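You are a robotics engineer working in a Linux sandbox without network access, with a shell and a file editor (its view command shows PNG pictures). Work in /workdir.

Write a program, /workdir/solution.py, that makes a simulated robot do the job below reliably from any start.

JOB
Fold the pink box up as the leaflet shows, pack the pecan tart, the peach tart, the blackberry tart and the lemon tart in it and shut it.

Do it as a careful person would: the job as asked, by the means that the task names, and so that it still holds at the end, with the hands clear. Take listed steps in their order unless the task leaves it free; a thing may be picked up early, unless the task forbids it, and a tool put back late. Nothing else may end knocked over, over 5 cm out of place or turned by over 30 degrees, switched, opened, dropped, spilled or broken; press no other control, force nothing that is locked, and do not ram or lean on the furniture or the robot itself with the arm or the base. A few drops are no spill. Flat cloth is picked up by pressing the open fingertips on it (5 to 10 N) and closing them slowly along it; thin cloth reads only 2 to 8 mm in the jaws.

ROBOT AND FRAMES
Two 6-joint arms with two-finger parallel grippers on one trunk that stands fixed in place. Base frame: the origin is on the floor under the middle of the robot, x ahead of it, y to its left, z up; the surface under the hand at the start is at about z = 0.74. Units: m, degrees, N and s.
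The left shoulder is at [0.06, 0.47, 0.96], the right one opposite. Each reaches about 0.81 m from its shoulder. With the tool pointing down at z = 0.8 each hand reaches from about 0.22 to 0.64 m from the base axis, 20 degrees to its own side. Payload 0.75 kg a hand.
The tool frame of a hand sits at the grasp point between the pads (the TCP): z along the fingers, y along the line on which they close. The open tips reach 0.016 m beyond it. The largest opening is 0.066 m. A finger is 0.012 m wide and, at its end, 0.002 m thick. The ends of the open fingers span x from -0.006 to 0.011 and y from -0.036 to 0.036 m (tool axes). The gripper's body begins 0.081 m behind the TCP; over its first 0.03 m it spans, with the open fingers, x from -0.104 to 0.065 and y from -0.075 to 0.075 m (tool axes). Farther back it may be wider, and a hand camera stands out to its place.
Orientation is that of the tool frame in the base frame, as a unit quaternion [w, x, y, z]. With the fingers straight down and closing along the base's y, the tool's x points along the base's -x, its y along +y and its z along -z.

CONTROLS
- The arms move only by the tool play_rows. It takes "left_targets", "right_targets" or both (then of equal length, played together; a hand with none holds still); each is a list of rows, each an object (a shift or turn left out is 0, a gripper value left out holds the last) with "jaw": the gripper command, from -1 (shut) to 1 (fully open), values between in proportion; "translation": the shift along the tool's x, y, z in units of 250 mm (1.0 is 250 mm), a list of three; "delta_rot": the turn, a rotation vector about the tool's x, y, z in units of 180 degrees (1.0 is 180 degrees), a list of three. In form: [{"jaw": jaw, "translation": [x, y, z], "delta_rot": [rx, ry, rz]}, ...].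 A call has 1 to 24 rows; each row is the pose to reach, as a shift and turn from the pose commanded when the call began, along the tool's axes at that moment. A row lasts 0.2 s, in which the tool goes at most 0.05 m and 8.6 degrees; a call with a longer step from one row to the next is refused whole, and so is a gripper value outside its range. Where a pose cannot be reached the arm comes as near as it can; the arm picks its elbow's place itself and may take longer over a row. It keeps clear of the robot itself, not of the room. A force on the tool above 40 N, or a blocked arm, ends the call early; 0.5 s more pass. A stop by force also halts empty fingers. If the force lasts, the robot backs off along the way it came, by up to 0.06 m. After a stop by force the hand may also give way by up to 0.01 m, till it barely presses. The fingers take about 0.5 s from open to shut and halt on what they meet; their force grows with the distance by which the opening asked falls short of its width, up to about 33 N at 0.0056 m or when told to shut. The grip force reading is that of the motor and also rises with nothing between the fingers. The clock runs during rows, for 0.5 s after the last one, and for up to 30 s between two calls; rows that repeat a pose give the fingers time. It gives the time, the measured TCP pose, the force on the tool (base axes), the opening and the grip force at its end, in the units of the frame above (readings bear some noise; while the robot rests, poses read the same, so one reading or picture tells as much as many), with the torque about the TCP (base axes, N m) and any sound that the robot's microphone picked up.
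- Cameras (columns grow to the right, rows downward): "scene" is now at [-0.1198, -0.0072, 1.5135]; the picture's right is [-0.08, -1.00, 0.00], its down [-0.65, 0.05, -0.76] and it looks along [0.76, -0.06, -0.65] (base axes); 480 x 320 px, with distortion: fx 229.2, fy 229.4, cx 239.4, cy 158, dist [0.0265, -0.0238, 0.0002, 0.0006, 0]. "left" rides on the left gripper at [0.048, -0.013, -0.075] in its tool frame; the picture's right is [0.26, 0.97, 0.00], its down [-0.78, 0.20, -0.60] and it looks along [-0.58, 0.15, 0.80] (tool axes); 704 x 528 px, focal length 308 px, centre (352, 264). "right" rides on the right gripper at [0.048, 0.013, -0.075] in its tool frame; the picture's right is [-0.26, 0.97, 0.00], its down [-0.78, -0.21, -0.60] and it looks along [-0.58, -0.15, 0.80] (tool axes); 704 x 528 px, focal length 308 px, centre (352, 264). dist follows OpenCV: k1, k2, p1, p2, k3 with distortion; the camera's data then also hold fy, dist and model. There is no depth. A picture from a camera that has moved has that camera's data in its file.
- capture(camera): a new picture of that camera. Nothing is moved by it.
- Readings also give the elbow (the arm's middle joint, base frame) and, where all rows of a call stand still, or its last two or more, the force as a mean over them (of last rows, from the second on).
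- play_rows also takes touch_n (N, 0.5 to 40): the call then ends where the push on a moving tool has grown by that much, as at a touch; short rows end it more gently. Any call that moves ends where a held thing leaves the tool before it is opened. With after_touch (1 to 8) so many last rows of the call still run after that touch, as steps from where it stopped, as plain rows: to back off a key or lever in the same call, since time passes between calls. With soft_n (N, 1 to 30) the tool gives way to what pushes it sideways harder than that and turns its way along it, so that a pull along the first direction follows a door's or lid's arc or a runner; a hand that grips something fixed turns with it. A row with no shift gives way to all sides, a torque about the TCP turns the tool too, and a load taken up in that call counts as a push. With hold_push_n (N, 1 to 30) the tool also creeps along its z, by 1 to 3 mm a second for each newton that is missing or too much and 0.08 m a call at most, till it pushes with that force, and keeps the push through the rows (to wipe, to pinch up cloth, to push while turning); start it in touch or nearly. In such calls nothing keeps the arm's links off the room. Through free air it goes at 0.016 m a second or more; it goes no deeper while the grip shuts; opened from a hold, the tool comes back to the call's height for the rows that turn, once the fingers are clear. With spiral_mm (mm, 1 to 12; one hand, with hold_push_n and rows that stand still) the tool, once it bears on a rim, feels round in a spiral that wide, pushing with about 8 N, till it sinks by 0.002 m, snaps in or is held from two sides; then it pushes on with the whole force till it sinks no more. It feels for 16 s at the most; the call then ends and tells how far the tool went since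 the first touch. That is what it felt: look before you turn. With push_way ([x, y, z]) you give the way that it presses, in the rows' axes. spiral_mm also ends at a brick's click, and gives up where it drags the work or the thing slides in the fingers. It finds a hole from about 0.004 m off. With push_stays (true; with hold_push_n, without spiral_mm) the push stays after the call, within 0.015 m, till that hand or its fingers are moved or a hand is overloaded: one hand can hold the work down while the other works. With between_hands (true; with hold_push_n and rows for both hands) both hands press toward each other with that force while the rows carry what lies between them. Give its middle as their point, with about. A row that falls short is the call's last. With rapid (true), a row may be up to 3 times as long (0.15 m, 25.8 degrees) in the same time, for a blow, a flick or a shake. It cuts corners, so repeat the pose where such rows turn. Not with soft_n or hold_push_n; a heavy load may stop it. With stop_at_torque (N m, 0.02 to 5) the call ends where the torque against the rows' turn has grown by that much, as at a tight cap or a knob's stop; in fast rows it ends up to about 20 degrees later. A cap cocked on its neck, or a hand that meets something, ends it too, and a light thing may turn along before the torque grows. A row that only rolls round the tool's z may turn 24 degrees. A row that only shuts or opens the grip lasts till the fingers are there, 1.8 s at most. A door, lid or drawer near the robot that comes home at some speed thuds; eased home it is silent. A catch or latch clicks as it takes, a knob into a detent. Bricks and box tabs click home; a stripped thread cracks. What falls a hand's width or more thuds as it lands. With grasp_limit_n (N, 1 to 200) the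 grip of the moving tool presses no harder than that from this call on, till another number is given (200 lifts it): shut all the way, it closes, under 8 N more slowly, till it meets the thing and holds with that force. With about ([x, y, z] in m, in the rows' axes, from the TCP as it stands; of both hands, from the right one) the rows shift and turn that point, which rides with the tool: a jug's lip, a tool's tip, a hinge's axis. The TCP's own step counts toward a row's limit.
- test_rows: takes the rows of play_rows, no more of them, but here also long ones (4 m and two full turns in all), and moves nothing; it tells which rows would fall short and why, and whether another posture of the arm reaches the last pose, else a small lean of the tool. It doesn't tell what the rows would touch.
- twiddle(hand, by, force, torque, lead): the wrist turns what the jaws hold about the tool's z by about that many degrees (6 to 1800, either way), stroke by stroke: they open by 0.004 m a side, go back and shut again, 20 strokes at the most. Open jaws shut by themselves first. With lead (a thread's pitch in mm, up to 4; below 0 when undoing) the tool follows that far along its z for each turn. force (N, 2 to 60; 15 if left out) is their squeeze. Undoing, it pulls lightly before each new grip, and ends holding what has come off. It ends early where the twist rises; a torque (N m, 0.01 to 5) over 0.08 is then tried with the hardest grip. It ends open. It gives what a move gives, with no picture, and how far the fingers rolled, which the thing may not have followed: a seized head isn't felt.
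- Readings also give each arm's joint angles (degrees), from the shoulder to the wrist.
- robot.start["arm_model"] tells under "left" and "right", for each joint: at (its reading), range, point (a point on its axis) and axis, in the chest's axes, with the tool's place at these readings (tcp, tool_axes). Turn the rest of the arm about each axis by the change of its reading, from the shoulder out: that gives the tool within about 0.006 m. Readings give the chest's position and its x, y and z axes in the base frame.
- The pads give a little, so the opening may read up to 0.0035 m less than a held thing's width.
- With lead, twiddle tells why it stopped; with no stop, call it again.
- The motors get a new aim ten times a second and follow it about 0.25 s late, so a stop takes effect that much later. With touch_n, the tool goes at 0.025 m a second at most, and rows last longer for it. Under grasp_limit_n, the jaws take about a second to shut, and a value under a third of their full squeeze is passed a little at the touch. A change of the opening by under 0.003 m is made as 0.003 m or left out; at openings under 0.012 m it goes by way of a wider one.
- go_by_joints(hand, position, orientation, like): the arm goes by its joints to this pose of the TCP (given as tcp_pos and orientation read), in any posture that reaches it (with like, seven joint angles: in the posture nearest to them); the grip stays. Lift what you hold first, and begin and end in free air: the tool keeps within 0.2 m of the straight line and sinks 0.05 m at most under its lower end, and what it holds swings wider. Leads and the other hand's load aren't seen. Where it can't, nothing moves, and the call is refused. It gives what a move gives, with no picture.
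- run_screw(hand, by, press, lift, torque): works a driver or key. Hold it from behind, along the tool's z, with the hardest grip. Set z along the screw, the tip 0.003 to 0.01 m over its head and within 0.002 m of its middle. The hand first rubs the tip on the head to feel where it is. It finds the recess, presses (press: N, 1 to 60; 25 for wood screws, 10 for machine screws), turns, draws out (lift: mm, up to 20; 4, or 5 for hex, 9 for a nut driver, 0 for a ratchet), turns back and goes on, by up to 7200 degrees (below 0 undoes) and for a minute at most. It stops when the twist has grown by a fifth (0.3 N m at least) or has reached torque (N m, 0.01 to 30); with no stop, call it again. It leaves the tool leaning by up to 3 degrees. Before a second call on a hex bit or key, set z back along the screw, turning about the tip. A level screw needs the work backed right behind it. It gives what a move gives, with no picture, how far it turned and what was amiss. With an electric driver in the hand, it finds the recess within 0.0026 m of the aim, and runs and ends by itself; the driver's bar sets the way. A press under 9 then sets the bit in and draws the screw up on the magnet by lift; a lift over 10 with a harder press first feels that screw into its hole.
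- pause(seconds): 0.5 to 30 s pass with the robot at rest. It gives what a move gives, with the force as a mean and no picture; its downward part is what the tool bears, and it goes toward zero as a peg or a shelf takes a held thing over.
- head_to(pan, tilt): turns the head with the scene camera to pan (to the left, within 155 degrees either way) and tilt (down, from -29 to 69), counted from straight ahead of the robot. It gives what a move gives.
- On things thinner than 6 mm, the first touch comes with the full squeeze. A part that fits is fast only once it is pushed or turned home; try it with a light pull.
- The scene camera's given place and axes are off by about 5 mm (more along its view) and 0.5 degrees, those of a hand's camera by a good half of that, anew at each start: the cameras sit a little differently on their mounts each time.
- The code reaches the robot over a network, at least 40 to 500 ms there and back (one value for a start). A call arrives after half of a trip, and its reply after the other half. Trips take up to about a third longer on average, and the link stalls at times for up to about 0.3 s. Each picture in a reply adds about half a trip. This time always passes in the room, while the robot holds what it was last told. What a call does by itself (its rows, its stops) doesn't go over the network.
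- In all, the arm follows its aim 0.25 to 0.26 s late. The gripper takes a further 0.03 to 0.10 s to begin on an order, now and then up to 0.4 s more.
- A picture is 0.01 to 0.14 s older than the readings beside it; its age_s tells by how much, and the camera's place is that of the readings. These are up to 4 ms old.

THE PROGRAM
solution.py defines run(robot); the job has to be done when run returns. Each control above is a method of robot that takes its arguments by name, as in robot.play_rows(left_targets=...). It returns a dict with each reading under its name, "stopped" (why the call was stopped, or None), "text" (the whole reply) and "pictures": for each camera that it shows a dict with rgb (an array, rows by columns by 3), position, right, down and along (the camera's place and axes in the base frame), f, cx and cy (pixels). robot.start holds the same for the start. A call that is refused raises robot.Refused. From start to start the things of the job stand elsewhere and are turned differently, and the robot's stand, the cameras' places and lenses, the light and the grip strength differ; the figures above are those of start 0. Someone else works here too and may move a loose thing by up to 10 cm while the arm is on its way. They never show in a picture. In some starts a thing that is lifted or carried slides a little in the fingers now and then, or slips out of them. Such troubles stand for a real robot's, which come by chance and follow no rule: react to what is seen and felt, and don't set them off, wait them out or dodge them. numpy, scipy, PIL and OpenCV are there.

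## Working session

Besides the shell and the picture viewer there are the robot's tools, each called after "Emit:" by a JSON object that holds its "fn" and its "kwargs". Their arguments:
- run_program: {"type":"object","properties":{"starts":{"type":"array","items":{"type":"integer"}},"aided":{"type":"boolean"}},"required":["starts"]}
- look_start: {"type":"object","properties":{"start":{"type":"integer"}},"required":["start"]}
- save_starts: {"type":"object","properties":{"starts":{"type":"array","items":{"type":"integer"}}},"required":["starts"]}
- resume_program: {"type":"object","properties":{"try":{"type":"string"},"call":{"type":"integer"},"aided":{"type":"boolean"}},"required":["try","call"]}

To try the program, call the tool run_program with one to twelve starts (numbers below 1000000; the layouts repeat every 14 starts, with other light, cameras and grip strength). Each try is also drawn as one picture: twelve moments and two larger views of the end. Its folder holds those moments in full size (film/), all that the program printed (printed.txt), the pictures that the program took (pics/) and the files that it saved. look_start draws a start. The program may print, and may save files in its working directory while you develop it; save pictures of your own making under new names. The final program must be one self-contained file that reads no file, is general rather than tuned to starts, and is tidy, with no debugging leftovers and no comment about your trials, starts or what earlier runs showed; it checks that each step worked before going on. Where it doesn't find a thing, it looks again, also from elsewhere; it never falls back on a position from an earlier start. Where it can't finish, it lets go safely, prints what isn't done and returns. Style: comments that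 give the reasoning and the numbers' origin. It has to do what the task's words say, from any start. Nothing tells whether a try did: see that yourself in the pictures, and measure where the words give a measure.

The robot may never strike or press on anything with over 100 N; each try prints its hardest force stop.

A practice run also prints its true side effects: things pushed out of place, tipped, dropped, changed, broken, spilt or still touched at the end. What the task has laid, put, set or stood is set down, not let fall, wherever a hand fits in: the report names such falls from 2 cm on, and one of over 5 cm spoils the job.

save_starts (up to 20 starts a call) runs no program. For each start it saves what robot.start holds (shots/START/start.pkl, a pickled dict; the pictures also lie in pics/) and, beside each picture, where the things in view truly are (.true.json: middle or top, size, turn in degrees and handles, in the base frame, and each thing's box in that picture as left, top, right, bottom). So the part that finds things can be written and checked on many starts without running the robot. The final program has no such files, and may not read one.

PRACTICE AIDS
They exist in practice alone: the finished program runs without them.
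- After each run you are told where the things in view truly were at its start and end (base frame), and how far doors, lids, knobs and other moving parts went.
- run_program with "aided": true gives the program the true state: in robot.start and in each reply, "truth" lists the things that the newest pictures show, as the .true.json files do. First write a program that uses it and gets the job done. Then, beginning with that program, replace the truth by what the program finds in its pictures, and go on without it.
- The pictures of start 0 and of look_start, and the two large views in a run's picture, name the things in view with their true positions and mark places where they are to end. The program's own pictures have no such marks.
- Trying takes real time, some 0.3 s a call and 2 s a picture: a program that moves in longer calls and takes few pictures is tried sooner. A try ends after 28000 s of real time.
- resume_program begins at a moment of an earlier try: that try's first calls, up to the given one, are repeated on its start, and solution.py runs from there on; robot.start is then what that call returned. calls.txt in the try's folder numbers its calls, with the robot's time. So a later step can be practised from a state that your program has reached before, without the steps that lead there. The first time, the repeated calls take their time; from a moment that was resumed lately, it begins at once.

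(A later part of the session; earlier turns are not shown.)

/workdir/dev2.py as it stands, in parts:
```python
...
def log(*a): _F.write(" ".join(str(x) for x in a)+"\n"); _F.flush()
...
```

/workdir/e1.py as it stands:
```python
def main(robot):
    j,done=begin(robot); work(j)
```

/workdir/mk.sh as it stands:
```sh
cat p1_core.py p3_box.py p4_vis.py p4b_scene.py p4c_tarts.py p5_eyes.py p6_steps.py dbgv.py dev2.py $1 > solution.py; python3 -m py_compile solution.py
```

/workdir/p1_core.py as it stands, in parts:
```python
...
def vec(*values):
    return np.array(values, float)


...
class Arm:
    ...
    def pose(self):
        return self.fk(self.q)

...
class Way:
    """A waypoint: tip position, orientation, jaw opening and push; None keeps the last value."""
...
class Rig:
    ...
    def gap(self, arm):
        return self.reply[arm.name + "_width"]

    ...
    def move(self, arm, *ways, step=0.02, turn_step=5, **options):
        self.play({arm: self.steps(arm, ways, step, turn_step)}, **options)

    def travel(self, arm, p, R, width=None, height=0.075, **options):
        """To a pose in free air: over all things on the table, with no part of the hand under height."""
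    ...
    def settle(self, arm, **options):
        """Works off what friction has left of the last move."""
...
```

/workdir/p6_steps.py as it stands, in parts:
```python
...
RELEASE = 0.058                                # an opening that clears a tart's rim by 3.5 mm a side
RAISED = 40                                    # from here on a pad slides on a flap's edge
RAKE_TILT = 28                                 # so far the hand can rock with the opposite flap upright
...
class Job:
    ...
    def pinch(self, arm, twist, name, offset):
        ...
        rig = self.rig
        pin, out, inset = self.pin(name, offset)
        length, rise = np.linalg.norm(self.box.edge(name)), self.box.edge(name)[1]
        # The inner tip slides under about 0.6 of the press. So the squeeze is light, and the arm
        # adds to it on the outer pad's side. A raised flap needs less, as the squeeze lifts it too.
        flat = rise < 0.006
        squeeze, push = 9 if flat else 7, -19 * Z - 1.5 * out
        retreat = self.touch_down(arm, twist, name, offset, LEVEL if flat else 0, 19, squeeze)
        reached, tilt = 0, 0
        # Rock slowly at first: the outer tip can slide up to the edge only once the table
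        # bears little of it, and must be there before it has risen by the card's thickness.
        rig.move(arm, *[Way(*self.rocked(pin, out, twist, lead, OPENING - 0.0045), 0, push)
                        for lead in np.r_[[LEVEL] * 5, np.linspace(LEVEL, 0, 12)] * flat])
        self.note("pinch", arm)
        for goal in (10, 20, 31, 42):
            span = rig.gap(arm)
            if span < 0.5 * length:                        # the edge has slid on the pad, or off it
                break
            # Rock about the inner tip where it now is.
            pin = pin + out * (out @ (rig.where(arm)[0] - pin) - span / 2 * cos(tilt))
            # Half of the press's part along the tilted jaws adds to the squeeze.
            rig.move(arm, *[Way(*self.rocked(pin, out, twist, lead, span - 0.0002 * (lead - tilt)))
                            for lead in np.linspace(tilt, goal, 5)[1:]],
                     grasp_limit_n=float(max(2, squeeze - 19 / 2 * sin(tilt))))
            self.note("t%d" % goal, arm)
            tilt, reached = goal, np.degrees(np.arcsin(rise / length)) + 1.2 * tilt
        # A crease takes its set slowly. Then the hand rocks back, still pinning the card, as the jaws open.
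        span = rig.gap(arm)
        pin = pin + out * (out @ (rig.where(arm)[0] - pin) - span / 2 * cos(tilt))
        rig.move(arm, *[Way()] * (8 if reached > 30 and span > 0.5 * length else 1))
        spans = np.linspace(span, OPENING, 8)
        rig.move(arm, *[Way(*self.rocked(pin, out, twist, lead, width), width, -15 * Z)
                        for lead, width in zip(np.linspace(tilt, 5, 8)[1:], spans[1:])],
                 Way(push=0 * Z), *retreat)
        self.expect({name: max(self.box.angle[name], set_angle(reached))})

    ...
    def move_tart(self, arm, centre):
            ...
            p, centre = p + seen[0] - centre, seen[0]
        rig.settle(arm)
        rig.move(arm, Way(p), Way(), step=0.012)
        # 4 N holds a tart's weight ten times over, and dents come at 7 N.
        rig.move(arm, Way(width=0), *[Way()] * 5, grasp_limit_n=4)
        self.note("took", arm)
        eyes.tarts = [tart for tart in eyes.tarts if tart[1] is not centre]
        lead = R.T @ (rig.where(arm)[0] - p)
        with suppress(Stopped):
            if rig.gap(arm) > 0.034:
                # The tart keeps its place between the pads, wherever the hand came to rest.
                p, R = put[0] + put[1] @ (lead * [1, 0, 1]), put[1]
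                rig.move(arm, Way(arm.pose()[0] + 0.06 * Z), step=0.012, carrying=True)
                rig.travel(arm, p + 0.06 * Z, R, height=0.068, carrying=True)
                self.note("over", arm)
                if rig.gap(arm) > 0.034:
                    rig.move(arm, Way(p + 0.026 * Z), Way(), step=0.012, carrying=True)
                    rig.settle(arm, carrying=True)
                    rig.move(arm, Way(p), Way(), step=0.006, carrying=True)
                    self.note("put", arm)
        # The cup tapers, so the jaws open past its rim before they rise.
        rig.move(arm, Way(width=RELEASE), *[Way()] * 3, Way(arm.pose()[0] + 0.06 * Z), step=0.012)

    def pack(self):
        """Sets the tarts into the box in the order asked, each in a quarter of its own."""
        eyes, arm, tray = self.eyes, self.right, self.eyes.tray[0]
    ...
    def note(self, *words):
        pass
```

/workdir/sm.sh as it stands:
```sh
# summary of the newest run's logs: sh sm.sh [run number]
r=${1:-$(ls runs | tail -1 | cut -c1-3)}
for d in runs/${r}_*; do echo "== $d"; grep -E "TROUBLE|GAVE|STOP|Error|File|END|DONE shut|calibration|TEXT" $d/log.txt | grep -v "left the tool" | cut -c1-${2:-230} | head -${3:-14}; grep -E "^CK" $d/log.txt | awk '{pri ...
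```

```bash
cd /workdir && cat p5_eyes.py p4c_tarts.py
```

```text
# How far a hand's camera may be from where it is reckoned (m, rad), before and after calibration.
ROUGH_SLACK = np.repeat([0.008, 0.05], 3)
FINE_SLACK = np.repeat([0.001, 0.004], 3)


class Eyes:
    """Takes pictures, calibrates the arms by them and keeps track of the box."""

    def __init__(self, rig):
        self.rig = rig
        self.box = None
        self.tarts = []                        # (kind, middle of its crust)
        self.leaflet = self.tray = None        # each a point on the table and axes
        rig.things, rig.room = lambda: self.things(self.box), self.leaflet_room
        self.blank, self.nominal, self.slack = {}, {}, {}
        for arm in rig.arms:
            view = View(rig.reply["pictures"][arm.name], arm.name)
            p, R = rig.read_tcp(arm)
            self.blank[arm] = view
            self.nominal[arm] = R.T @ (view.t - p) - TIP, R.T @ view.R
            self.slack[arm] = ROUGH_SLACK
        self.mount = dict(self.nominal)

    def things(self, box):
        """Points on the tarts, and on those parts of a box that stand up."""
        points = [centre + 0.027 * CIRCLE[::2] for _, centre in self.tarts] + [np.zeros((0, 3))]
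        if box:
            Rs, ts = panel_frames(box)
            edges = (np.einsum("nij,nj->ni", Rs[EDGE_PANEL], EDGE_PLACE) + ts[EDGE_PANEL])[::2]
            R, t = box.frames()["lid"]
            points += [edges, t + np.array(list(product((-0.036, 0, 0.036), (0.17, 0.21, 0.25), [0]))) @ R.T]
        points = np.vstack(points)
        return points[points[:, 2] > TABLE + 0.012]

    def leaflet_room(self, points):
        """How far the points are from the leaflet: an A3 sheet that leans back by 25 degrees."""
        foot, axes = self.leaflet
        x, y, z = ((points - foot) @ axes).T
        return np.max([z * sin(25) - x * cos(25), abs(y) - LEAFLET_HALF - 0.02, z - 0.28], axis=0).min()

    def tray_room(self, points):
        """How far the points are, seen from above, from the baking sheet and from the tarts."""
        middle, axes = self.tray
        return min([(abs((points - middle) @ axes)[:, :2].max(1) - 0.095).min()]
                   + [np.linalg.norm((points - centre)[:, :2], axis=1).min() - 0.03 for _, centre in self.tarts
                      if np.linalg.norm(centre - self.box.point(0, 0, 0)) > 0.075])

    def camera(self, arm, p, R):
        """The place and axes of a hand's camera when the fingertips have this pose."""
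        place, axes = self.mount[arm]
        return p + R @ place, R @ axes

    def snap(self, arm):
        picture = self.rig.robot.capture(camera=arm.name)["pictures"][arm.name]
        view = View(picture, arm.name).placed(*self.camera(arm, *self.rig.where(arm)))
        view.arm, view.slack, view.joints = arm, self.slack[arm], self.rig.read_joints(arm)
        return self.masked(view, self.rig.other(arm))

    @staticmethod
    def masked(view, arm):
        """The view without the part that this arm's hand covers."""
        p, R = arm.pose()
        view.clear = view.clear.copy()
        for points in (finger_points(arm.width + 0.006), HAND_BODY):
            pixels, depth = view.project(p + points @ R.T)
            if (depth > 0.03).sum() > 2:
                cv2.fillConvexPoly(view.clear, cv2.convexHull(pixels[depth > 0.03].astype("i4")), 0)
        return view

    def viewpoints(self, arm, target, distance, height):
        """Reachable hand poses that put the target in the part of the picture clear of the fingers."""
        place, axes = self.mount[arm]
        ray = unit(axes @ vec(0, -0.33, 1))
        other = self.rig.other(arm)
        busy, things = other.outline(other.q), self.things(self.box)
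        poses = []
        for lean, headings in ((0, [0]), (20, range(0, 360, 45)), (38, range(0, 360, 45))):
            for heading in headings:
                sight = turn(Z, heading) @ vec(sin(lean), 0, -cos(lean))
                for roll in range(0, 360, 45):
                    R = turn(sight, roll) @ hand_axes(sight, Y) @ hand_axes(ray, Y).T
                    p = target - distance * sight - R @ place
                    low = (p + np.vstack([HAND_BODY, 0.035 * Y, -0.035 * Y]) @ R.T)[:, 2].min()
                    if (low > TABLE + height and hand_room(things, p, R, OPENING) > 0.02
                            and self.rig.margin(arm, [(p, R)], busy, things) > 8):
                        poses.append((p, R))
        return poses

    def aim(self, arm, target, doubt, distance=0.2, height=0.08, avoid=()):
        """Goes to the viewpoint that tells the most, at little travel and unlike those to avoid."""
        def worth(pose):
            q = arm.ik(*pose)
            view = self.masked(self.blank[arm].placed(*self.camera(arm, *pose)), self.rig.other(arm))
            view.slack = FINE_SLACK
            novelty = min([np.linalg.norm(q - old) for old in avoid] + [1.5])
            return promise(view, self.box, doubt) - 0.5 * np.linalg.norm(q - arm.q) + 3 * novelty

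        poses = self.viewpoints(arm, target, distance, height) or self.viewpoints(arm, target, 0.3, height)
        if not poses:
            raise Trouble("no place to look from")
        self.rig.travel(arm, *max(poses, key=worth), OPENING, height)

    def survey(self, arm):
        """Pictures of the flat blank from four unlike postures, each with its camera fitted to it."""
        self.rig.park(self.rig.other(arm))
        spots = sorted((self.box.point(0, y, 0) for y in (-0.08, 0, 0.1, 0.2)),
                       key=lambda spot: np.linalg.norm(spot - arm.shoulder))
        views = []
        for rank in (1, 0, 2 if arm is self.rig.left else 1, 0):
            self.aim(arm, spots[rank], POSE_DOUBT, avoid=[view.joints + arm.zero for view in views])
            view = self.snap(arm)
            view.slack = ROUGH_SLACK
            _, (view,), _ = refine([view], self.box, {}, (30, 30, 20, 12, 8, 5, 3, 2))
            if borne_out([view], self.box, None, 60):
                views.append(view)
        if len(views) < 3:
            raise Trouble("the box is not where it was seen")
        return views

    def calibrate(self):
        """Solves for the joints' zero errors, the cameras' mounts and the blank's place."""
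        arms, box = self.rig.arms, self.box
        views = {arm: self.survey(arm) for arm in arms}
        outlines = [Outline(view, box).search(2) for arm in arms for view in views[arm]]
        corners = {arm: np.median([tip_corners(view, arm.name) for view in views[arm]], axis=0) for arm in arms}
        # Zero errors are under a degree at the arm and some degrees at the wrist; then the mount.
        per_arm = np.r_[np.radians([0.7, 0.7, 0.7, 3, 3, 3]), [0.003] * 3, [0.005] * 3]
        spread = np.r_[per_arm, per_arm, 0.03, 0.03, 8]
        zeros = {}

        def misfits(x):
            errors, v = [x], x * spread
            for arm, part in zip(arms, v[:24].reshape(2, 12)):
                place, axes = self.nominal[arm]
                zeros[arm], self.mount[arm] = part[:6], (place + part[6:9], rot(part[9:]) @ axes)
                tips = views[arm][0].placed(*self.mount[arm]).project(TIP_CORNERS - TIP)[0]
                errors.append(((tips - corners[arm]) / 0.4).ravel())
            self.box = changed(box, dict(zip(POSE_DOUBT, v[24:])))
            frames = panel_frames(self.box)
            for o in outlines:
                t, R = self.camera(o.view.arm, *o.view.arm.fk(o.view.joints + zeros[o.view.arm]))
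                errors.append(o.misfit(frames, np.r_[t - o.view.t, rotvec(R @ o.view.R.T)]) * o.clarity / 4)
            return errors

        errors = misfits(least_squares(lambda x: np.concatenate(misfits(x)), np.zeros(len(spread)), loss="soft_l1").x)
        self.note("calibration", [round(4 * e.std(), 1) for e in errors[3:]], "prior", abs(errors[0]).max().round(1))
        # Edges fit to about a pixel, unless the blank was moved between two of the pictures.
        if max(4 * e.std() for e in errors[3:]) > 3:
            raise Trouble("the pictures of the box don't agree")
        for arm in arms:
            arm.q, arm.zero = arm.q + zeros[arm] - arm.zero, zeros[arm]
            self.slack[arm] = FINE_SLACK

    def note(self, *words):
        pass

    def overview(self):
        """The scene camera's picture, with both arms out of its way."""
        for arm in self.rig.arms:
            self.rig.park(arm)
        return View(self.rig.robot.capture(camera="scene")["pictures"]["scene"])

    def find_things(self):
        view = self.overview()
        box, box_score = find_box(view, Box(0, 0, 0), np.arange(-180, 180, 5))
        *self.leaflet, leaflet_score = find_leaflet(view, box)
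        *self.tray, tray_score = find_tray(view)
        self.note("scores", box_score, leaflet_score, tray_score, self.leaflet[0], self.tray[0])
        # What is really there stands out from its surroundings by more than their scatter.
        if min(box_score, leaflet_score, tray_score) < 0.8:
            raise Trouble("the box, the leaflet or the baking sheet is not to be seen")
        self.box = box
        spots = rectangle(-0.043, 0.043, -0.043, 0.043, 0) + (CRUST - TABLE) * Z
        self.tarts = [(None, self.tray[0] + self.tray[1] @ spot) for spot in spots]

    def locate(self, turned=40):
        """Finds the box again, to about a centimetre, when the hands' cameras have lost it."""
        self.box, _ = find_box(self.overview(), self.box, self.box.yaw + np.arange(-turned, turned + 1, 5))

    def glance(self, arm, creases=()):
        """Measures the box's place and the named creases from where the hand is; tells whether it could."""
        view = self.snap(arm)
        for _ in range(2):
            box, self.views, self.doubt = measure([view], self.box, creases)
            if not borne_out(self.views, box, None, 25):
                return False
            unsure = [name for name in creases if not borne_out(self.views, box, carried_by(name), 8)]
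            self.box = box.folded({name: self.box.angle[name] for name in unsure})
            if not unsure:
                return True
        return False

    def look(self, arm, creases=(), distances=(0.2, 0.2, 0.28, 0.28)):
        """The same from a viewpoint chosen for it, and from others if that one won't do."""
        target = np.mean([self.box.middle(name) for name in ("floor", *creases, *creases)], axis=0)
        tried = []
        for distance in distances:
            self.aim(arm, target, {**POSE_DOUBT, **dict.fromkeys(creases, 10.0)}, distance, avoid=tried)
            if self.glance(arm, creases):
                return
            tried.append(arm.q)
        raise Trouble("the box is not as it should be")

    def follow(self, arm, creases=()):
        """Measures the box after a move that may have left it far from where it was expected."""
        if not self.glance(arm, creases):
            try:
                self.look(arm, creases, distances=(0.22,))
            except Trouble:
                self.locate()
                self.look(arm, creases)

    def spot_tarts(self, arm, middle, reach):
        """Notes the tarts that the hand's camera shows round middle, and forgets those that are gone."""
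        view = self.snap(arm)
        middle = vec(*middle[:2], CRUST)
        found = find_tarts(view, self.box, middle, reach)

        def replaced(centre):
            in_sight = view.shows(*view.project(centre + 0.03 * CIRCLE)).mean() > 0.8
            return (in_sight and abs(centre - middle).max() < reach
                    or any(np.linalg.norm(centre - new) < 0.045 for _, new in found))

        self.tarts = [tart for tart in self.tarts if not replaced(tart[1])] + found
        return found

    def search_tarts(self, arm, middle, distance=0.26):
        """The same from the nearest viewpoint over middle."""
        poses = self.viewpoints(arm, vec(*middle[:2], CRUST), distance, 0.06)
        if poses:
            pose = min(poses, key=lambda pose: np.linalg.norm(arm.ik(*pose) - arm.q) + 4 * pose[1][2, 2])
            self.rig.travel(arm, *pose, OPENING)
            self.spot_tarts(arm, middle, 0.14)


# ---------------------------------------------------------------- the tarts

TARTS = ["pecan", "peach", "blackberry", "lemon"]
TART_RADIUS = 0.0255                           # of the cup; the fluted crust stands out by 1.5 mm more
CRUST = TABLE + 0.0225                         # the crust's top, on the sheet or in the box


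def kind_of_tart(red, green, blue):
    """From the filling's colour against the crust's, as logarithms, which the light doesn't change."""
    if red < -0.17:
        return "pecan" if red - blue > -0.38 else "blackberry"
    return "lemon" if green - red > 0.07 else "peach"


def find_tarts(view, box, middle, reach):
    """The tarts within reach of middle, by their rings of crust: a list of (kind, middle of the ring)."""
    def sample(layer, points):
        flat = points.reshape(-1, 3)
        pixels, depth = view.project(flat)
        seen = view.shows(pixels, depth) & ~hidden(flat, view.t, *panel_frames(box))
        return np.where(seen, view.sample(layer, pixels), np.nan).reshape(points.shape[:-1])

    # Crust is far yellower than the sheet, the wood, the card and the tart's own foil cup.
    yellow = np.log(np.maximum(view.smooth[..., 1] - view.smooth[..., 2], 0) + 20)
    half = int(reach / MM)
    offsets = np.arange(-half - 32, half + 33) * MM
    plan = sample(yellow, middle + offsets[:, None, None] * X + offsets[None, :, None] * Y)

    def ring(radius):
        return np.array([plan[32 + i:33 + i + 2 * half, 32 + j:33 + j + 2 * half]
                         for i, j, _ in np.round(radius * CIRCLE).astype(int)])

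    contrast = np.clip((np.maximum(ring(23), ring(25)) - ring(30)) / 0.4, -1, 1)
    score = np.nansum(contrast, 0) / np.maximum(np.isfinite(contrast).sum(0), 0.6 * len(CIRCLE))
    score = cv2.GaussianBlur(score, (0, 0), 1)
    tarts, radii = [], np.arange(21, 33.1, 0.25) * MM
    while score.max() > 0.62:
        i, j = np.unravel_index(score.argmax(), score.shape)
        top = score.max()
        cv2.circle(score, (int(j), int(i)), 42, 0, -1)
        centre = middle + vec(i - half, j - half, 0) * MM
        for _ in range(3):
            # Capped at the crust's own level, so that a yellower filling makes no edge.
            profile = sample(yellow, centre + CIRCLE[:, None] * radii[:, None])
            profile = np.minimum(profile, np.nanmedian(profile[:, 14]))
            fall = (profile[:, :-4] - profile[:, 4:]) * np.exp(-((radii[2:-2] - 0.027) / 0.005) ** 2)
            whole = np.isfinite(fall).all(1)
            edge = radii[2:-2][fall[whole].argmax(1)]
            fit = least_squares(lambda v: np.r_[v[2] + CIRCLE[whole, :2] @ v[:2] - edge, 2 * (v[2] - 0.027)],
                                [0, 0, 0.027], loss="soft_l1", f_scale=0.0007).x
            centre = centre + vec(*fit[:2], 0)
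        disc = centre + CIRCLE[:, None] * vec(0.006, 0.01, 0.014, 0.018, 0.0245)[:, None]
        colours = np.log([sample(view.smooth[..., k] + 12, disc) for k in range(3)])
        filling = np.nanmedian(colours[..., :-1], (1, 2)) - np.nanmedian(colours[..., -1], 1)
        tarts.append((kind_of_tart(*filling), centre))
        DBG.append('%.2f r%.1f R%.2f R-B%.2f G-R%.2f'%(top,fit[2]*1000,filling[0],filling[0]-filling[2],filling[1]-filling[0]))
    DBG.append(round(float(score.max()),2))
    return tarts
DBG=[]
```

View /workdir/runs/079_start8/film.png

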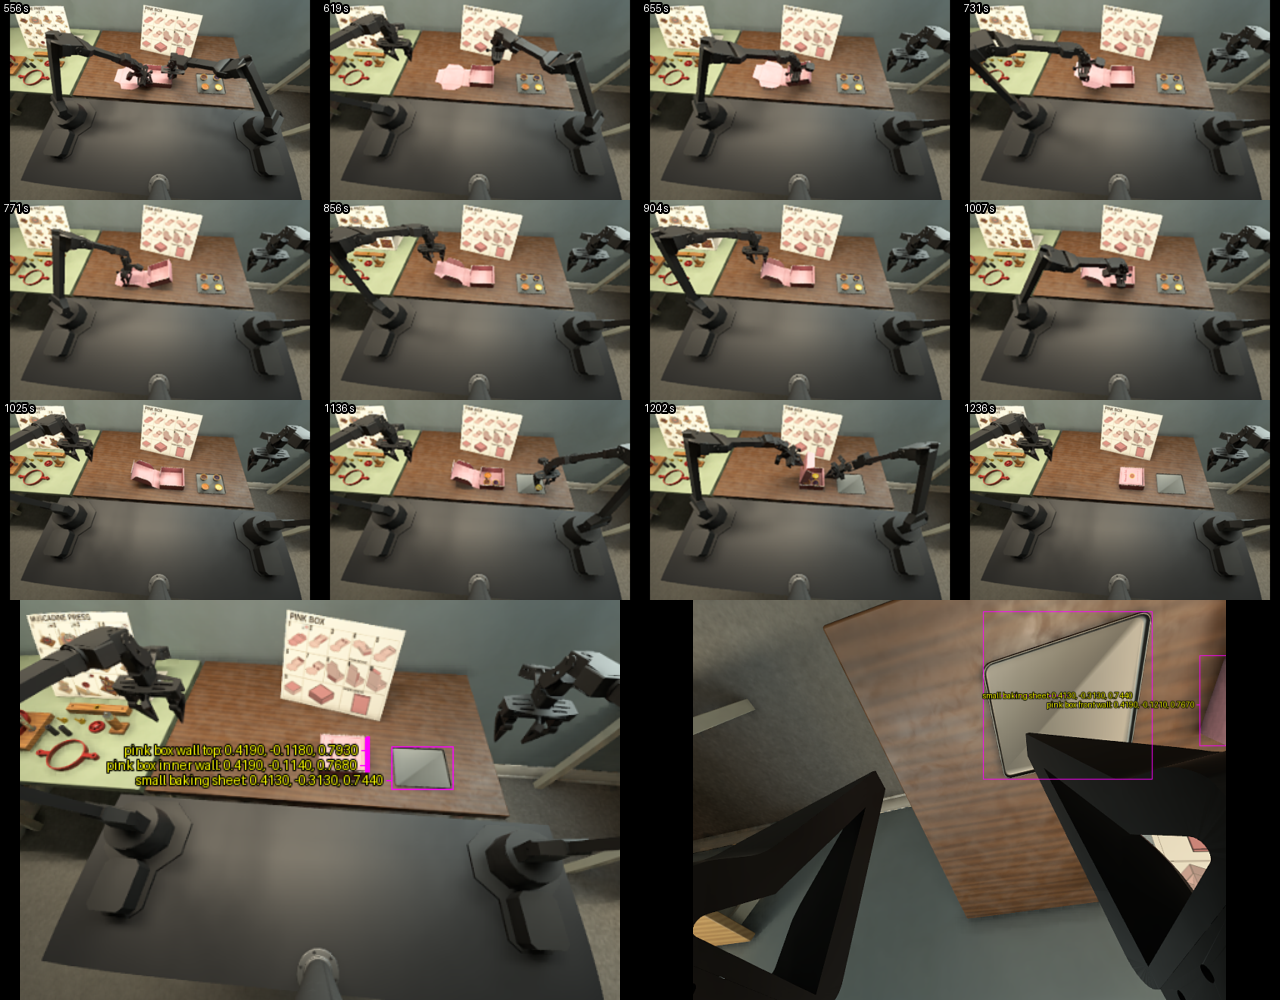

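```bash
cd /workdir && python3 - <<'E'
s=open('p6_steps.py').read()
s=s.replace('''        reached, tilt = 0, 0
        # Rock slowly''','''        # Once the edge slides on the pad, shutting jaws fold the flap right over. The lid's flap
        # must not go past 118 degrees, which it reaches at an opening of 25 mm.
        narrowest = 0.025 if name == "flap" else 0
        least = max(0.5 * length, narrowest + 0.002)
        reached, tilt = 0, 0
        # Rock slowly''')
s=s.replace("OPENING - 0.0045), 0, push)","OPENING - 0.0045), narrowest, push)")
s=s.replace("            if span < 0.5 * length:                        # the edge has slid on the pad, or off it","            if span < least:                   # the edge has slid on the pad, or off it")
s=s.replace("(8 if reached > 30 and span > 0.5 * length else 1)","(8 if reached > 30 and span > least else 1)")
old=s[s.index("        with suppress(Stopped):\n            if rig.gap(arm) > 0.034:"):s.index("        # The cup tapers, so")]
new='''        # The tart keeps its place between the pads, wherever the hand came to rest.
        p, R = put[0] + put[1] @ (lead * [1, 0, 1]), put[1]
        for _ in range(3):
            with suppress(Stopped):
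                if rig.gap(arm) > GRIPPED:
                    rig.move(arm, Way(vec(*arm.pose()[0][:2], p[2] + 0.06)), step=0.012, carrying=True)
                    rig.travel(arm, p + 0.06 * Z, R, height=0.068, carrying=True)
                    self.note("over", arm)
                if rig.gap(arm) > GRIPPED:
                    rig.move(arm, Way(p + 0.026 * Z), Way(), step=0.012, carrying=True)
                    rig.settle(arm, carrying=True)
                    rig.move(arm, Way(p), Way(), step=0.006, carrying=True)
                    self.note("put", arm)
                break
'''
s=s.replace(old,new)
s=s.replace("RAISED = 40  ","GRIPPED = 0.034                                # jaws on a tart's cup read 41 to 45 mm\nRAISED = 40  ")
open('p6_steps.py','w').write(s)
E
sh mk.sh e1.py
```

```text
(no output)
```

Emit:
{"fn": "run_program", "kwargs": {"starts": [0,1], "aided": true}}

```text
start 0: the program ran to its end; ended at 1403 s after 620 calls; force stops 1, the hardest at 40 N; side effects: none; picture: runs/080_start0/film.png
truly, at the start (base frame, m): pink box middle [0.462, 0.066, 0.741], turned 5.0 degrees; pecan tart middle [0.445, -0.363, 0.755], turned 66.0 degrees; pink box inside top [0.462, 0.067, 0.743], turned 5.0 degrees; peach tart middle [0.479, -0.288, 0.755], turned 103.0 degrees; blackberry tart middle [0.363, -0.326, 0.755], turned 140.0 degrees; lemon tart middle [0.397, -0.251, 0.755], turned 177.0 degrees; pink box left side middle [0.361, 0.057, 0.741], turned to -0.0 degrees (shut 90.0, open 0.0); pink box left front ear middle [0.37, -0.05, 0.741], turned to -0.0 degrees (shut 90.0, open 0.0); pink box front wall middle [0.472, -0.041, 0.741], turned to -0.0 degrees (shut 90.0, open 0.0); pink box left back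 ear middle [0.352, 0.163, 0.741], turned to 0.0 degrees (shut 90.0, open 0.0); pink box wall top middle [0.474, -0.07, 0.741], turned to -0.0 degrees (shut 90.0, open 0.0); pink box inner wall middle [0.477, -0.098, 0.741], turned to 0.0 degrees (shut 90.0, open 0.0); small baking sheet middle [0.421, -0.307, 0.744], turned 66.0 degrees; pink box back wall middle [0.453, 0.173, 0.741], turned to -0.0 degrees (shut 90.0, open 0.0); pink box right side middle [0.564, 0.075, 0.741], turned to -0.0 degrees (shut 90.0, open 0.0); pink box right front ear middle [0.573, -0.033, 0.741], turned to -0.0 degrees (shut 90.0, open 0.0)
truly, at the end (base frame, m): pink box middle [0.421, -0.042, 0.741], turned -1.0 degrees; small baking sheet middle [0.421, -0.307, 0.744], turned 66.0 degrees; pink box wall top middle [0.419, -0.12, 0.793], turned to 81.4 degrees (shut 90.0, open 0.0); pink box front wall middle [0.419, -0.123, 0.767], turned to 89.5 degrees (shut 90.0, open 0.0); pink box inner wall middle [0.419, -0.116, 0.768], turned to 97.7 degrees (shut 90.0, open 0.0)
truly, parts that move: pink box left side turns from 90 (shut) to 0 (open) degrees: -0 at the start, -0 to 145.9 on the way, 89.7 at the end; pink box left front ear turns from 90 (shut) to 0 (open) degrees: -0 at the start, -26.5 to 140.9 on the way, 89.6 at the end; pink box front wall turns from 90 (shut) to 0 (open) degrees: -0 at the start, -0 to 90.6 on the way, 89.5 at the end; pink box left back ear turns from 90 (shut) to 0 (open) degrees: 0 at the start, -26.5 to 145.4 on the way, 89.7 at the end; pink box wall top turns from 90 (shut) to 0 (open) degrees: -0 at the start, -0.1 to 98.1 on the way, 81.4 at the end; pink box inner wall turns from 90 (shut) to 0 (open) degrees: 0 at the start, -0.1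 to 112.2 on the way, 97.7 at the end; pink box back wall turns from 90 (shut) to 0 (open) degrees: -0 at the start, -0.2 to 87.8 on the way, 87.7 at the end; pink box right side turns from 90 (shut) to 0 (open) degrees: -0 at the start, -0 to 143.2 on the way, 89.7 at the end

start 1: the program ran to its end; ended at 931 s after 385 calls; force stops 1, the hardest at 44 N; side effects: none; picture: runs/080_start1/film.png
truly, at the start (base frame, m): pink box middle [0.434, 0.19, 0.741], turned -159.0 degrees; pecan tart middle [0.645, -0.215, 0.755], turned -143.0 degrees; pink box inside top [0.435, 0.189, 0.743], turned -159.0 degrees; peach tart middle [0.58, -0.264, 0.755], turned -106.0 degrees; blackberry tart middle [0.699, -0.287, 0.755], turned -69.0 degrees; lemon tart middle [0.634, -0.336, 0.755], turned -32.0 degrees; pink box right back ear middle [0.378, 0.054, 0.741], turned to 0.0 degrees (shut 90.0, open 0.0); pink box right side middle [0.339, 0.153, 0.741], turned to -0.0 degrees (shut 90.0, open 0.0); pink box back wall middle [0.473, 0.091, 0.741], turned to -0.0 degrees (shut 90.0, open 0.0); pink box right lid wing middle [0.426, -0.041, 0.741], turned to 0.0 degrees (shut 90.0, open 0.0); pink box right front ear middle [0.3, 0.253, 0.741], turned to -0.0 degrees (shut 90.0, open 0.0); pink box lid middle [0.511, -0.004, 0.741], turned to 0.0 degrees (shut 90.0, open 0.0); pink box front wall middle [0.395, 0.29, 0.741], turned to -0.0 degrees (shut 90.0, open 0.0); pink box left back ear middle [0.568, 0.128, 0.741], turned to 0.0 degrees (shut 90.0, open 0.0); pink box wall top middle [0.384, 0.317, 0.741], turned to -0.0 degrees (shut 90.0, open 0.0); pink box left side middle [0.529, 0.228, 0.741], turned to -0.0 degrees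 (shut 90.0, open 0.0)
truly, at the end (base frame, m): pink box middle [0.42, 0.044, 0.741], turned 6.0 degrees; pecan tart middle [0.645, -0.215, 0.755], turned -143.0 degrees; pink box inside top [0.42, 0.046, 0.743], turned 6.0 degrees; peach tart middle [0.58, -0.264, 0.755], turned -106.0 degrees; blackberry tart middle [0.699, -0.287, 0.755], turned -69.0 degrees; lemon tart middle [0.634, -0.336, 0.755], turned -32.0 degrees; pink box lid flap middle [0.39, 0.327, 0.838], turned to 0.4 degrees (shut 90.0, open 0.0); pink box left lid wing middle [0.311, 0.229, 0.807], turned to 31.0 degrees (shut 90.0, open 0.0); pink box lid middle [0.399, 0.24, 0.797], turned to -1.5 degrees (shut 90.0, open 0.0); pink box right lid wing middle [0.485, 0.246, 0.81], turned to 42.6 degrees (shut 90.0, open 0.0); pink box back wall middle [0.409, 0.148, 0.753], turned to 26.7 degrees (shut 90.0, open 0.0); pink box left back ear middle [0.363, 0.12, 0.767], turned to 82.9 degrees (shut 90.0, open 0.0); pink box right back ear middle [0.46, 0.13, 0.768], turned to 84.2 degrees (shut 90.0, open 0.0); small baking sheet middle [0.639, -0.275, 0.744], turned -143.0 degrees
truly, parts that move: pink box right back ear turns from 90 (shut) to 0 (open) degrees: 0 at the start, -23.5 to 151.9 on the way, 84.2 at the end; pink box right side turns from 90 (shut) to 0 (open) degrees: -0 at the start, -0 to 144.9 on the way, 88.8 at the end; pink box back wall turns from 90 (shut) to 0 (open) degrees: -0 at the start, -0.6 to 87.1 on the way, 26.7 at the end; pink box right lid wing turns from 90 (shut) to 0 (open) degrees: 0 at the start, 0 to 81.4 on the way, 42.6 at the end; pink box right front ear turns from 90 (shut) to 0 (open) degrees: -0 at the start, -23.5 to 149.8 on the way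, 89.6 at the end; pink box lid turns from 90 (shut) to 0 (open) degrees: 0 at the start, -1.5 to 0.1 on the way, -1.5 at the end; pink box front wall turns from 90 (shut) to 0 (open) degrees: -0 at the start, -0 to 90.6 on the way, 89.5 at the end; pink box left back ear turns from 90 (shut) to 0 (open) degrees: 0 at the start, -17.8 to 147.4 on the way, 82.9 at the end
```

```bash
cd /workdir && sh sm.sh 080
```

```text
== runs/080_start0
calibration [np.float64(0.7), np.float64(0.5), np.float64(0.5), np.float64(0.7), np.float64(0.4), np.float64(0.4), np.float64(0.5), np.float64(0.4)] prior 1.3
   STOP 124 stopped in row 21 (left hand): the force on the tool passed its limit at 40 N (the readings are from after the stop); the commanded pose is now the measured one
TROUBLE #124 raise the sides : the arm was stopped: stopped in row 21 (left hand): the force on the tool passed its limit at 40 N (the readings are from after the stop); the commanded pose is now the measured one @ raise_sides sta
   TEXT 286 heard: click, click
#616 DONE shut the lid  (421.0 -42.0 -1.0) S+=90 S-=90 BE+=90 BE-=90 WT=81 BW=88 LID=95 W+=94 W-=96 FL=85
#620 END  (421.0 -42.0 -1.0) FW=90 WT=81 IW=98 FL=85
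0:23 1:200 2:246 3:288 4:303 5:316 6:503 7:517 8:590 9:616 
== runs/080_start1
calibration [np.float64(0.9), np.float64(0.8), np.float64(0.6), np.float64(0.5), np.float64(0.6), np.float64(0.6), np.float64(0.8)] prior 1.8
   TEXT 255 heard: click, click
   STOP 346 stopped in row 2 (left hand): the force on the tool passed its limit at 44 N (the readings are from after the stop); the commanded pose is now the measured one
TROUBLE #346 fold the lid's wings and flap : the arm was stopped: stopped in row 2 (left hand): the force on the tool passed its limit at 44 N (the readings are from after the stop); the commanded pose is now the measured one @ fo
TROUBLE #366 fold the lid's wings and flap : the box is not as it should be @ recover follow look
TROUBLE #383 fold the lid's wings and flap : the box is not as it should be @ recover follow look
GAVE UP fold the lid's wings and flap
0:24 1:167 2:213 3:257 4:272 5:294 
```

View /workdir/runs/080_start0/film.png

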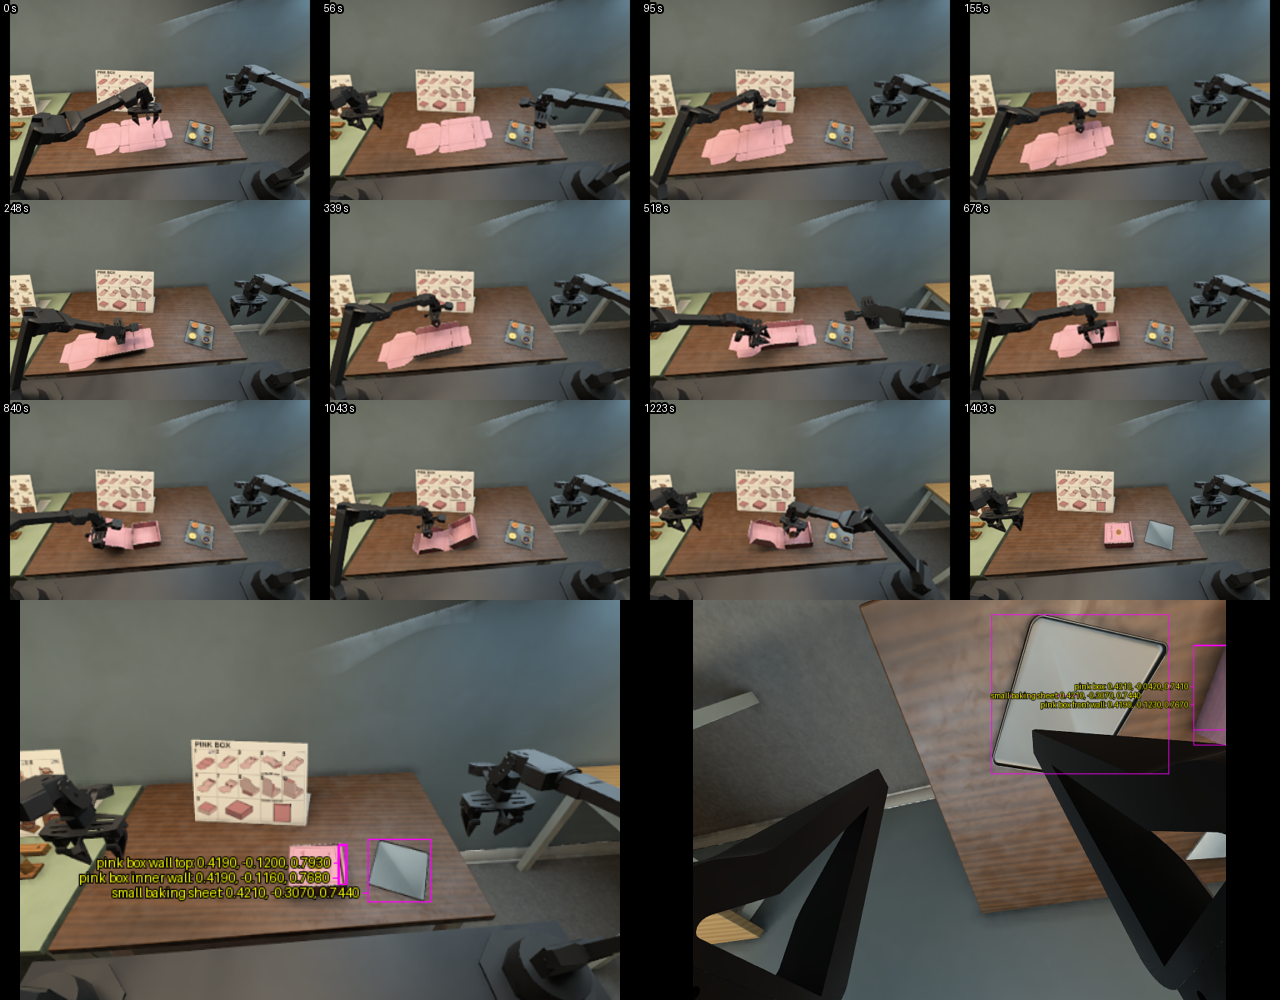

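```bash
cd /workdir && cat > lg.sh <<'E'
# sh lg.sh RUN[_startN] FROMCALL TOCALL [drop-regex] [width]
d=$(ls -d runs/$1* | tail -1)
awk -v a=${2:-0} -v b=${3:-9999} '/^#[0-9]+/{n=substr($1,2)+0} n>=a&&n<=b' $d/log.txt | sed -E "s/${4:-ZZZZ}//g; s/\.0([ )])/\1/g; s/ +/ /g; s/stopped in row/row/; s/\(the readings.*//" | cut -c1-${5:-170}
E
sh lg.sh 080_start1 294 390 '(S|FE|BE)[+-]=[-0-9]+|(FW|WT|IW)=[-0-9]+' 200 | head -70; sh lg.sh 080_start0 105 135 'ZZ' 200 | head -30
```

```text
#294 DONE raise the back wall (433 47 2) BW=32
CK 5 call 294 t 654.0
LOOK45 (432.9 43.8 1.7) W+=4 sup 154/179 sd 1.5 | true (433 47 2) 
#299 pinch L e[ 0.3 0.4 -1.2] F[12 -3 13] w60 (432 57 2) BW=29 W+=4 TILT29 z0.781
#300 t10 L e[-1.2 1.4 -1. ] F[12 -5 10] w59.2 (432 58 2) BW=29 W+=17 TILT29 z0.781
#301 t20 L e[-1.4 2.5 -1.2] F[11 -4 11] w57.6 (432 58 2) BW=29 W+=31 TILT29 z0.781
#302 t31 L e[-9.4 2.5 -6.8] F[ 0 -1 9] w31.6 (432 58 2) BW=29 W+=14 TILT29 z0.781
#303 t42 L e[ -8.4 2.9 -10.2] F[ 6 -1 11] w0 (433 58 2) BW=28 W+=14 TILT28 z0.78
LOOK46 (430 42.3 2.2) W+=10 sup 136/162 sd 2.1 | true (431 47 2) W+=14
#311 pinch L e[-0.4 0.7 -1. ] F[ 9 -4 14] w62.4 (431 57 2) BW=27 W+=14 TILT27 z0.779
#312 t10 L e[-0.8 1.5 -1.1] F[12 -4 13] w60.8 (430 57 2) BW=27 W+=29 TILT27 z0.779
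#313 t20 L e[-1.8 2.6 -1.9] F[10 -4 13] w54.4 (429 56 3) BW=27 W+=40 TILT27 z0.779
#314 t31 L e[ 0.1 3.1 -1.5] F[ 8 -2 13] w47.6 (426 56 4) BW=27 W+=50 TILT27 z0.779
#315 t42 L e[1.2 2.9 0. ] F[10 -2 17] w44.4 (426 56 4) BW=27 W+=61 TILT27 z0.779
LOOK47 (423 42.6 3.6) W+=30 sup 150/177 sd 1 | true (424 46 4) W+=31
#324 pinch L e[-0.5 -1.4 -1.1] F[11 -4 12] w59.2 (423 56 4) BW=27 W+=31 TILT27 z0.778
#325 t10 L e[-2.6 0.1 -1.5] F[11 -2 11] w51.2 (422 56 5) BW=27 W+=47 TILT27 z0.778
#326 t20 L e[-1.7 1.1 -1.8] F[ 9 -3 10] w43.2 (422 55 6) BW=26 W+=60 TILT27 z0.778
#327 t31 L e[-0.8 1.7 -1.5] F[ 8 -4 10] w36 (421 54 7) BW=26 W+=73 TILT26 z0.778
#328 t42 L e[ 1.5 1.8 -0.2] F[ 6 -1 19] w29.6 (420 54 8) BW=26 W+=81 TILT26 z0.778
LOOK48 (417.9 40.8 7.3) W+=42 sup 146/171 sd 1 | true (419 45 8) W+=43
LOOK49 (417 41.7 7.3) W-=4 sup 200/224 sd 1.4 | true (419 45 8) 
#340 pinch L e[ 0.5 2.4 -1.2] F[-6 3 18] w60.8 (418 53 8) BW=26 W+=43 W-=4 TILT26 z0.778
#341 t10 L e[-0.7 2.2 -1. ] F[-9 2 20] w59.6 (418 53 8) BW=26 W+=43 W-=18 TILT26 z0.778
#342 t20 L e[-0.2 2.1 -0.9] F[-10 3 22] w58.4 (418 53 8) BW=26 W+=43 W-=32 TILT26 z0.778
#343 t31 L e[-0.3 1.7 -0.9] F[-12 2 26] w55.2 (418 53 8) BW=26 W+=43 W-=47 TILT26 z0.778
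#344 t42 L e[ 0.5 1.6 -0.3] F[-12 2 29] w52 (418 53 8) BW=26 W+=43 W-=61 TILT26 z0.778
 STOP 346 row 2 (left hand): the force on the tool passed its limit at 44 N 
 resync F [-5.9, 2.8, 2.3] [ 2.6 -1.7 4. ]
TROUBLE #346 fold the lid's wings and flap : the arm was stopped: row 2 (left hand): the force on the tool passed its limit at 44 N 
#347 state (418 53 8) BW=26 W+=43 W-=31 TILT25 z0.777
 anchor 348 left [ 2.7 2.1 -1.6]
LOOK50 FAILED (417.5 41.8 5.8) BW=26 W+=43 W-=4 sup 34/39 sd 4.7 10 10 10 4.4 10 10 10 10 5.9 7.8 10 4.1 2.6 | true (420 44 6) BW=27 LID=-2 W+=43 W-=31
LOOK51 FAILED (418.8 38.8 5.8) BW=26 LID=-1 W+=39 W-=29 sup 257/275 sd 0.4 0.4 2.5 2.2 0.6 0.6 1 3.9 3.3 0.6 1 2.3 2 10 | true (420 44 6) BW=27 LID=-2 W+=43 W-=31
LOOK52 FAILED (417.2 38.7 5.4) BW=26 W+=43 W-=30 sup 226/243 sd 0.6 0.4 10 10 0.6 0.6 0.9 6.7 6.5 1.6 1.9 1.5 1.8 1.9 | true (420 44 6) BW=27 LID=-2 W+=43 W-=31
LOOK53 FAILED (418 40.3 5.7) BW=26 LID=-1 W+=44 W-=31 sup 225/253 sd 0.6 0.3 10 1.1 0.5 0.5 0.7 4.4 4 1.4 1.7 2.6 1.4 8.6 | true (420 44 6) BW=27 LID=-2 W+=43 W-=31
LOOK54 FAILED (418.7 39.9 5.7) BW=27 LID=-2 W+=41 W-=32 FL=1 sup 331/352 sd 0.4 0.7 2.1 1.9 0.5 0.5 0.9 4.5 4.1 0.9 1.1 0.7 1.8 1.8 | true (420 44 6) BW=27 LID=-2 W+=43 W-=31
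LOOK55 FAILED (418.6 40 5.6) BW=26 W+=41 W-=34 FL=1 sup 354/388 sd 0.3 0.5 0.7 1.8 0.5 0.5 0.8 3.9 3.5 0.9 1.1 0.8 3 1.3 | true (420 44 6) BW=27 LID=-2 W+=43 W-=31
TROUBLE #366 fold the lid's wings and flap : the box is not as it should be @ recover follow look
#367 state (420 44 6) BW=27 LID=-2 W+=43 W-=31
LOOK56 FAILED (418.4 40.6 5.6) BW=25 W+=41 W-=34 FL=7 sup 36/41 sd 5.7 10 10 10 5.6 10 10 10 10 5.9 7.8 10 3.6 2.9 | true (420 44 6) BW=27 LID=-2 W+=43 W-=31
LOOK57 FAILED (417.5 39.1 5.7) BW=26 LID=-1 W+=39 W-=32 FL=7 sup 233/278 sd 0.8 0.4 0.9 1.1 0.7 0.6 0.9 5 4.7 1.4 1.8 3.5 1 10 | true (420 44 6) BW=27 LID=-2 W+=43 W-=31
LOOK58 FAILED (418 39.7 5.7) BW=27 LID=-3 W+=40 W-=35 FL=7 sup 227/261 sd 0.5 0.6 0.7 10 0.6 0.6 1 7.1 6.9 1.6 2 1.6 2.3 10 | true (420 44 6) BW=27 LID=-2 W+=43 W-=31
LOOK59 FAILED (417.2 39.9 5.7) BW=26 LID=-1 W+=40 W-=27 FL=7 sup 232/250 sd 0.4 0.4 0.6 1.7 0.5 0.4 0.9 4.1 3.6 0.7 1.2 2.9 4.5 10 | true (420 44 6) BW=27 LID=-2 W+=43 W-=31
LOOK60 FAILED (418.3 40.1 5.6) BW=27 LID=-2 W+=41 W-=32 FL=1 sup 338/361 sd 0.4 0.7 0.7 2 0.5 0.5 0.9 4.5 4.1 0.9 1.2 0.7 1.8 1.8 | true (420 44 6) BW=27 LID=-2 W+=43 W-=31
LOOK61 FAILED (418.9 39.9 5.4) BW=26 LID=-1 W+=41 W-=32 FL=1 sup 353/395 sd 0.3 0.6 0.7 1.8 0.5 0.5 0.8 3.8 3.4 0.9 1.1 0.8 2.7 10 | true (420 44 6) BW=27 LID=-2 W+=43 W-=31
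TROUBLE #383 fold the lid's wings and flap : the box is not as it should be @ recover follow look
#384 state (420 44 6) BW=27 LID=-2 W+=43 W-=31
GAVE UP fold the lid's wings and flap
#110 pinch L e[ 1.4 0.3 -1. ] F[-2 0 19] w58.8 (403 188 8) S+=49 S-=33
#111 t10 L e[ 1.2 0.4 -1.2] F[-5 1 15] w53.6 (403 188 8) S+=49 S-=51
#112 t20 L e[ 3. 0.6 -2.4] F[-5 0 16] w44.4 (403 188 8) S+=49 S-=72
#113 t31 L e[ 5.2 1. -4.6] F[-4 -1 14] w26.8 (403 188 8) S+=49 S-=101
#114 t42 L e[ 3.5 2.1 -4.6] F[-7 0 21] w11.2 (403 189 8) S+=49 S-=131
LOOK19 (408.2 184.9 7.7) S-=67 sup 101/114 sd 0.6 | true (405 188 8) S-=67
LOOK20 (409.2 183.6 7.6) S+=49 sup 100/106 sd 0.9 | true (405 188 8) S+=48
 STOP 124 row 21 (left hand): the force on the tool passed its limit at 40 N 
 resync F [0.8, -1.8, -0.6] [ 5.3 -2.9 8. ]
TROUBLE #124 raise the sides : the arm was stopped: row 21 (left hand): the force on the tool passed its limit at 40 N 
#125 state (399 188 8) S+=89 S-=67
 anchor 126 left [ 0.9 -0.7 1.1]
LOOK21 FAILED (392.4 180.8 9) S+=49 S-=67 sup 90/91 sd 10 10 10 10 10 10 | true (386 183 9) S+=50 S-=67
LOOK22 FAILED (390.8 181.4 9) S+=50 S-=66 BE+=2 BE-=1 sup 226/250 sd 0.7 0.6 0.6 0.9 0.9 0.7 | true (386 183 9) S+=50 S-=67
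LOOK23 FAILED (389.7 180.4 8.8) S+=50 S-=66 sup 197/216 sd 0.5 0.7 0.6 9.8 0.5 0.9 | true (386 183 9) S+=50 S-=67
LOOK24 FAILED (389.3 178.9 8.6) S+=50 S-=65 sup 163/183 sd 0.9 0.5 0.9 0.7 10 0.5 | true (386 183 9) S+=50 S-=67
LOOK25 (390.7 182.1 8.9) S+=49 S-=66 BE-=2 sup 252/278 sd 0.8 0.6 0.8 0.7 0.7 0.9 | true (386 183 9) S+=50 S-=67
LOOK26 (389.5 180.5 8.7) sup 124/128 sd | true (386 183 9) 
LOOK27 (423.8 200.7 8.6) sup 117/118 sd | true (420 204 9) 
LOOK28 (423.6 198.9 8.5) S+=50 sup 95/106 sd 0.9 | true (420 204 9) S+=49
```

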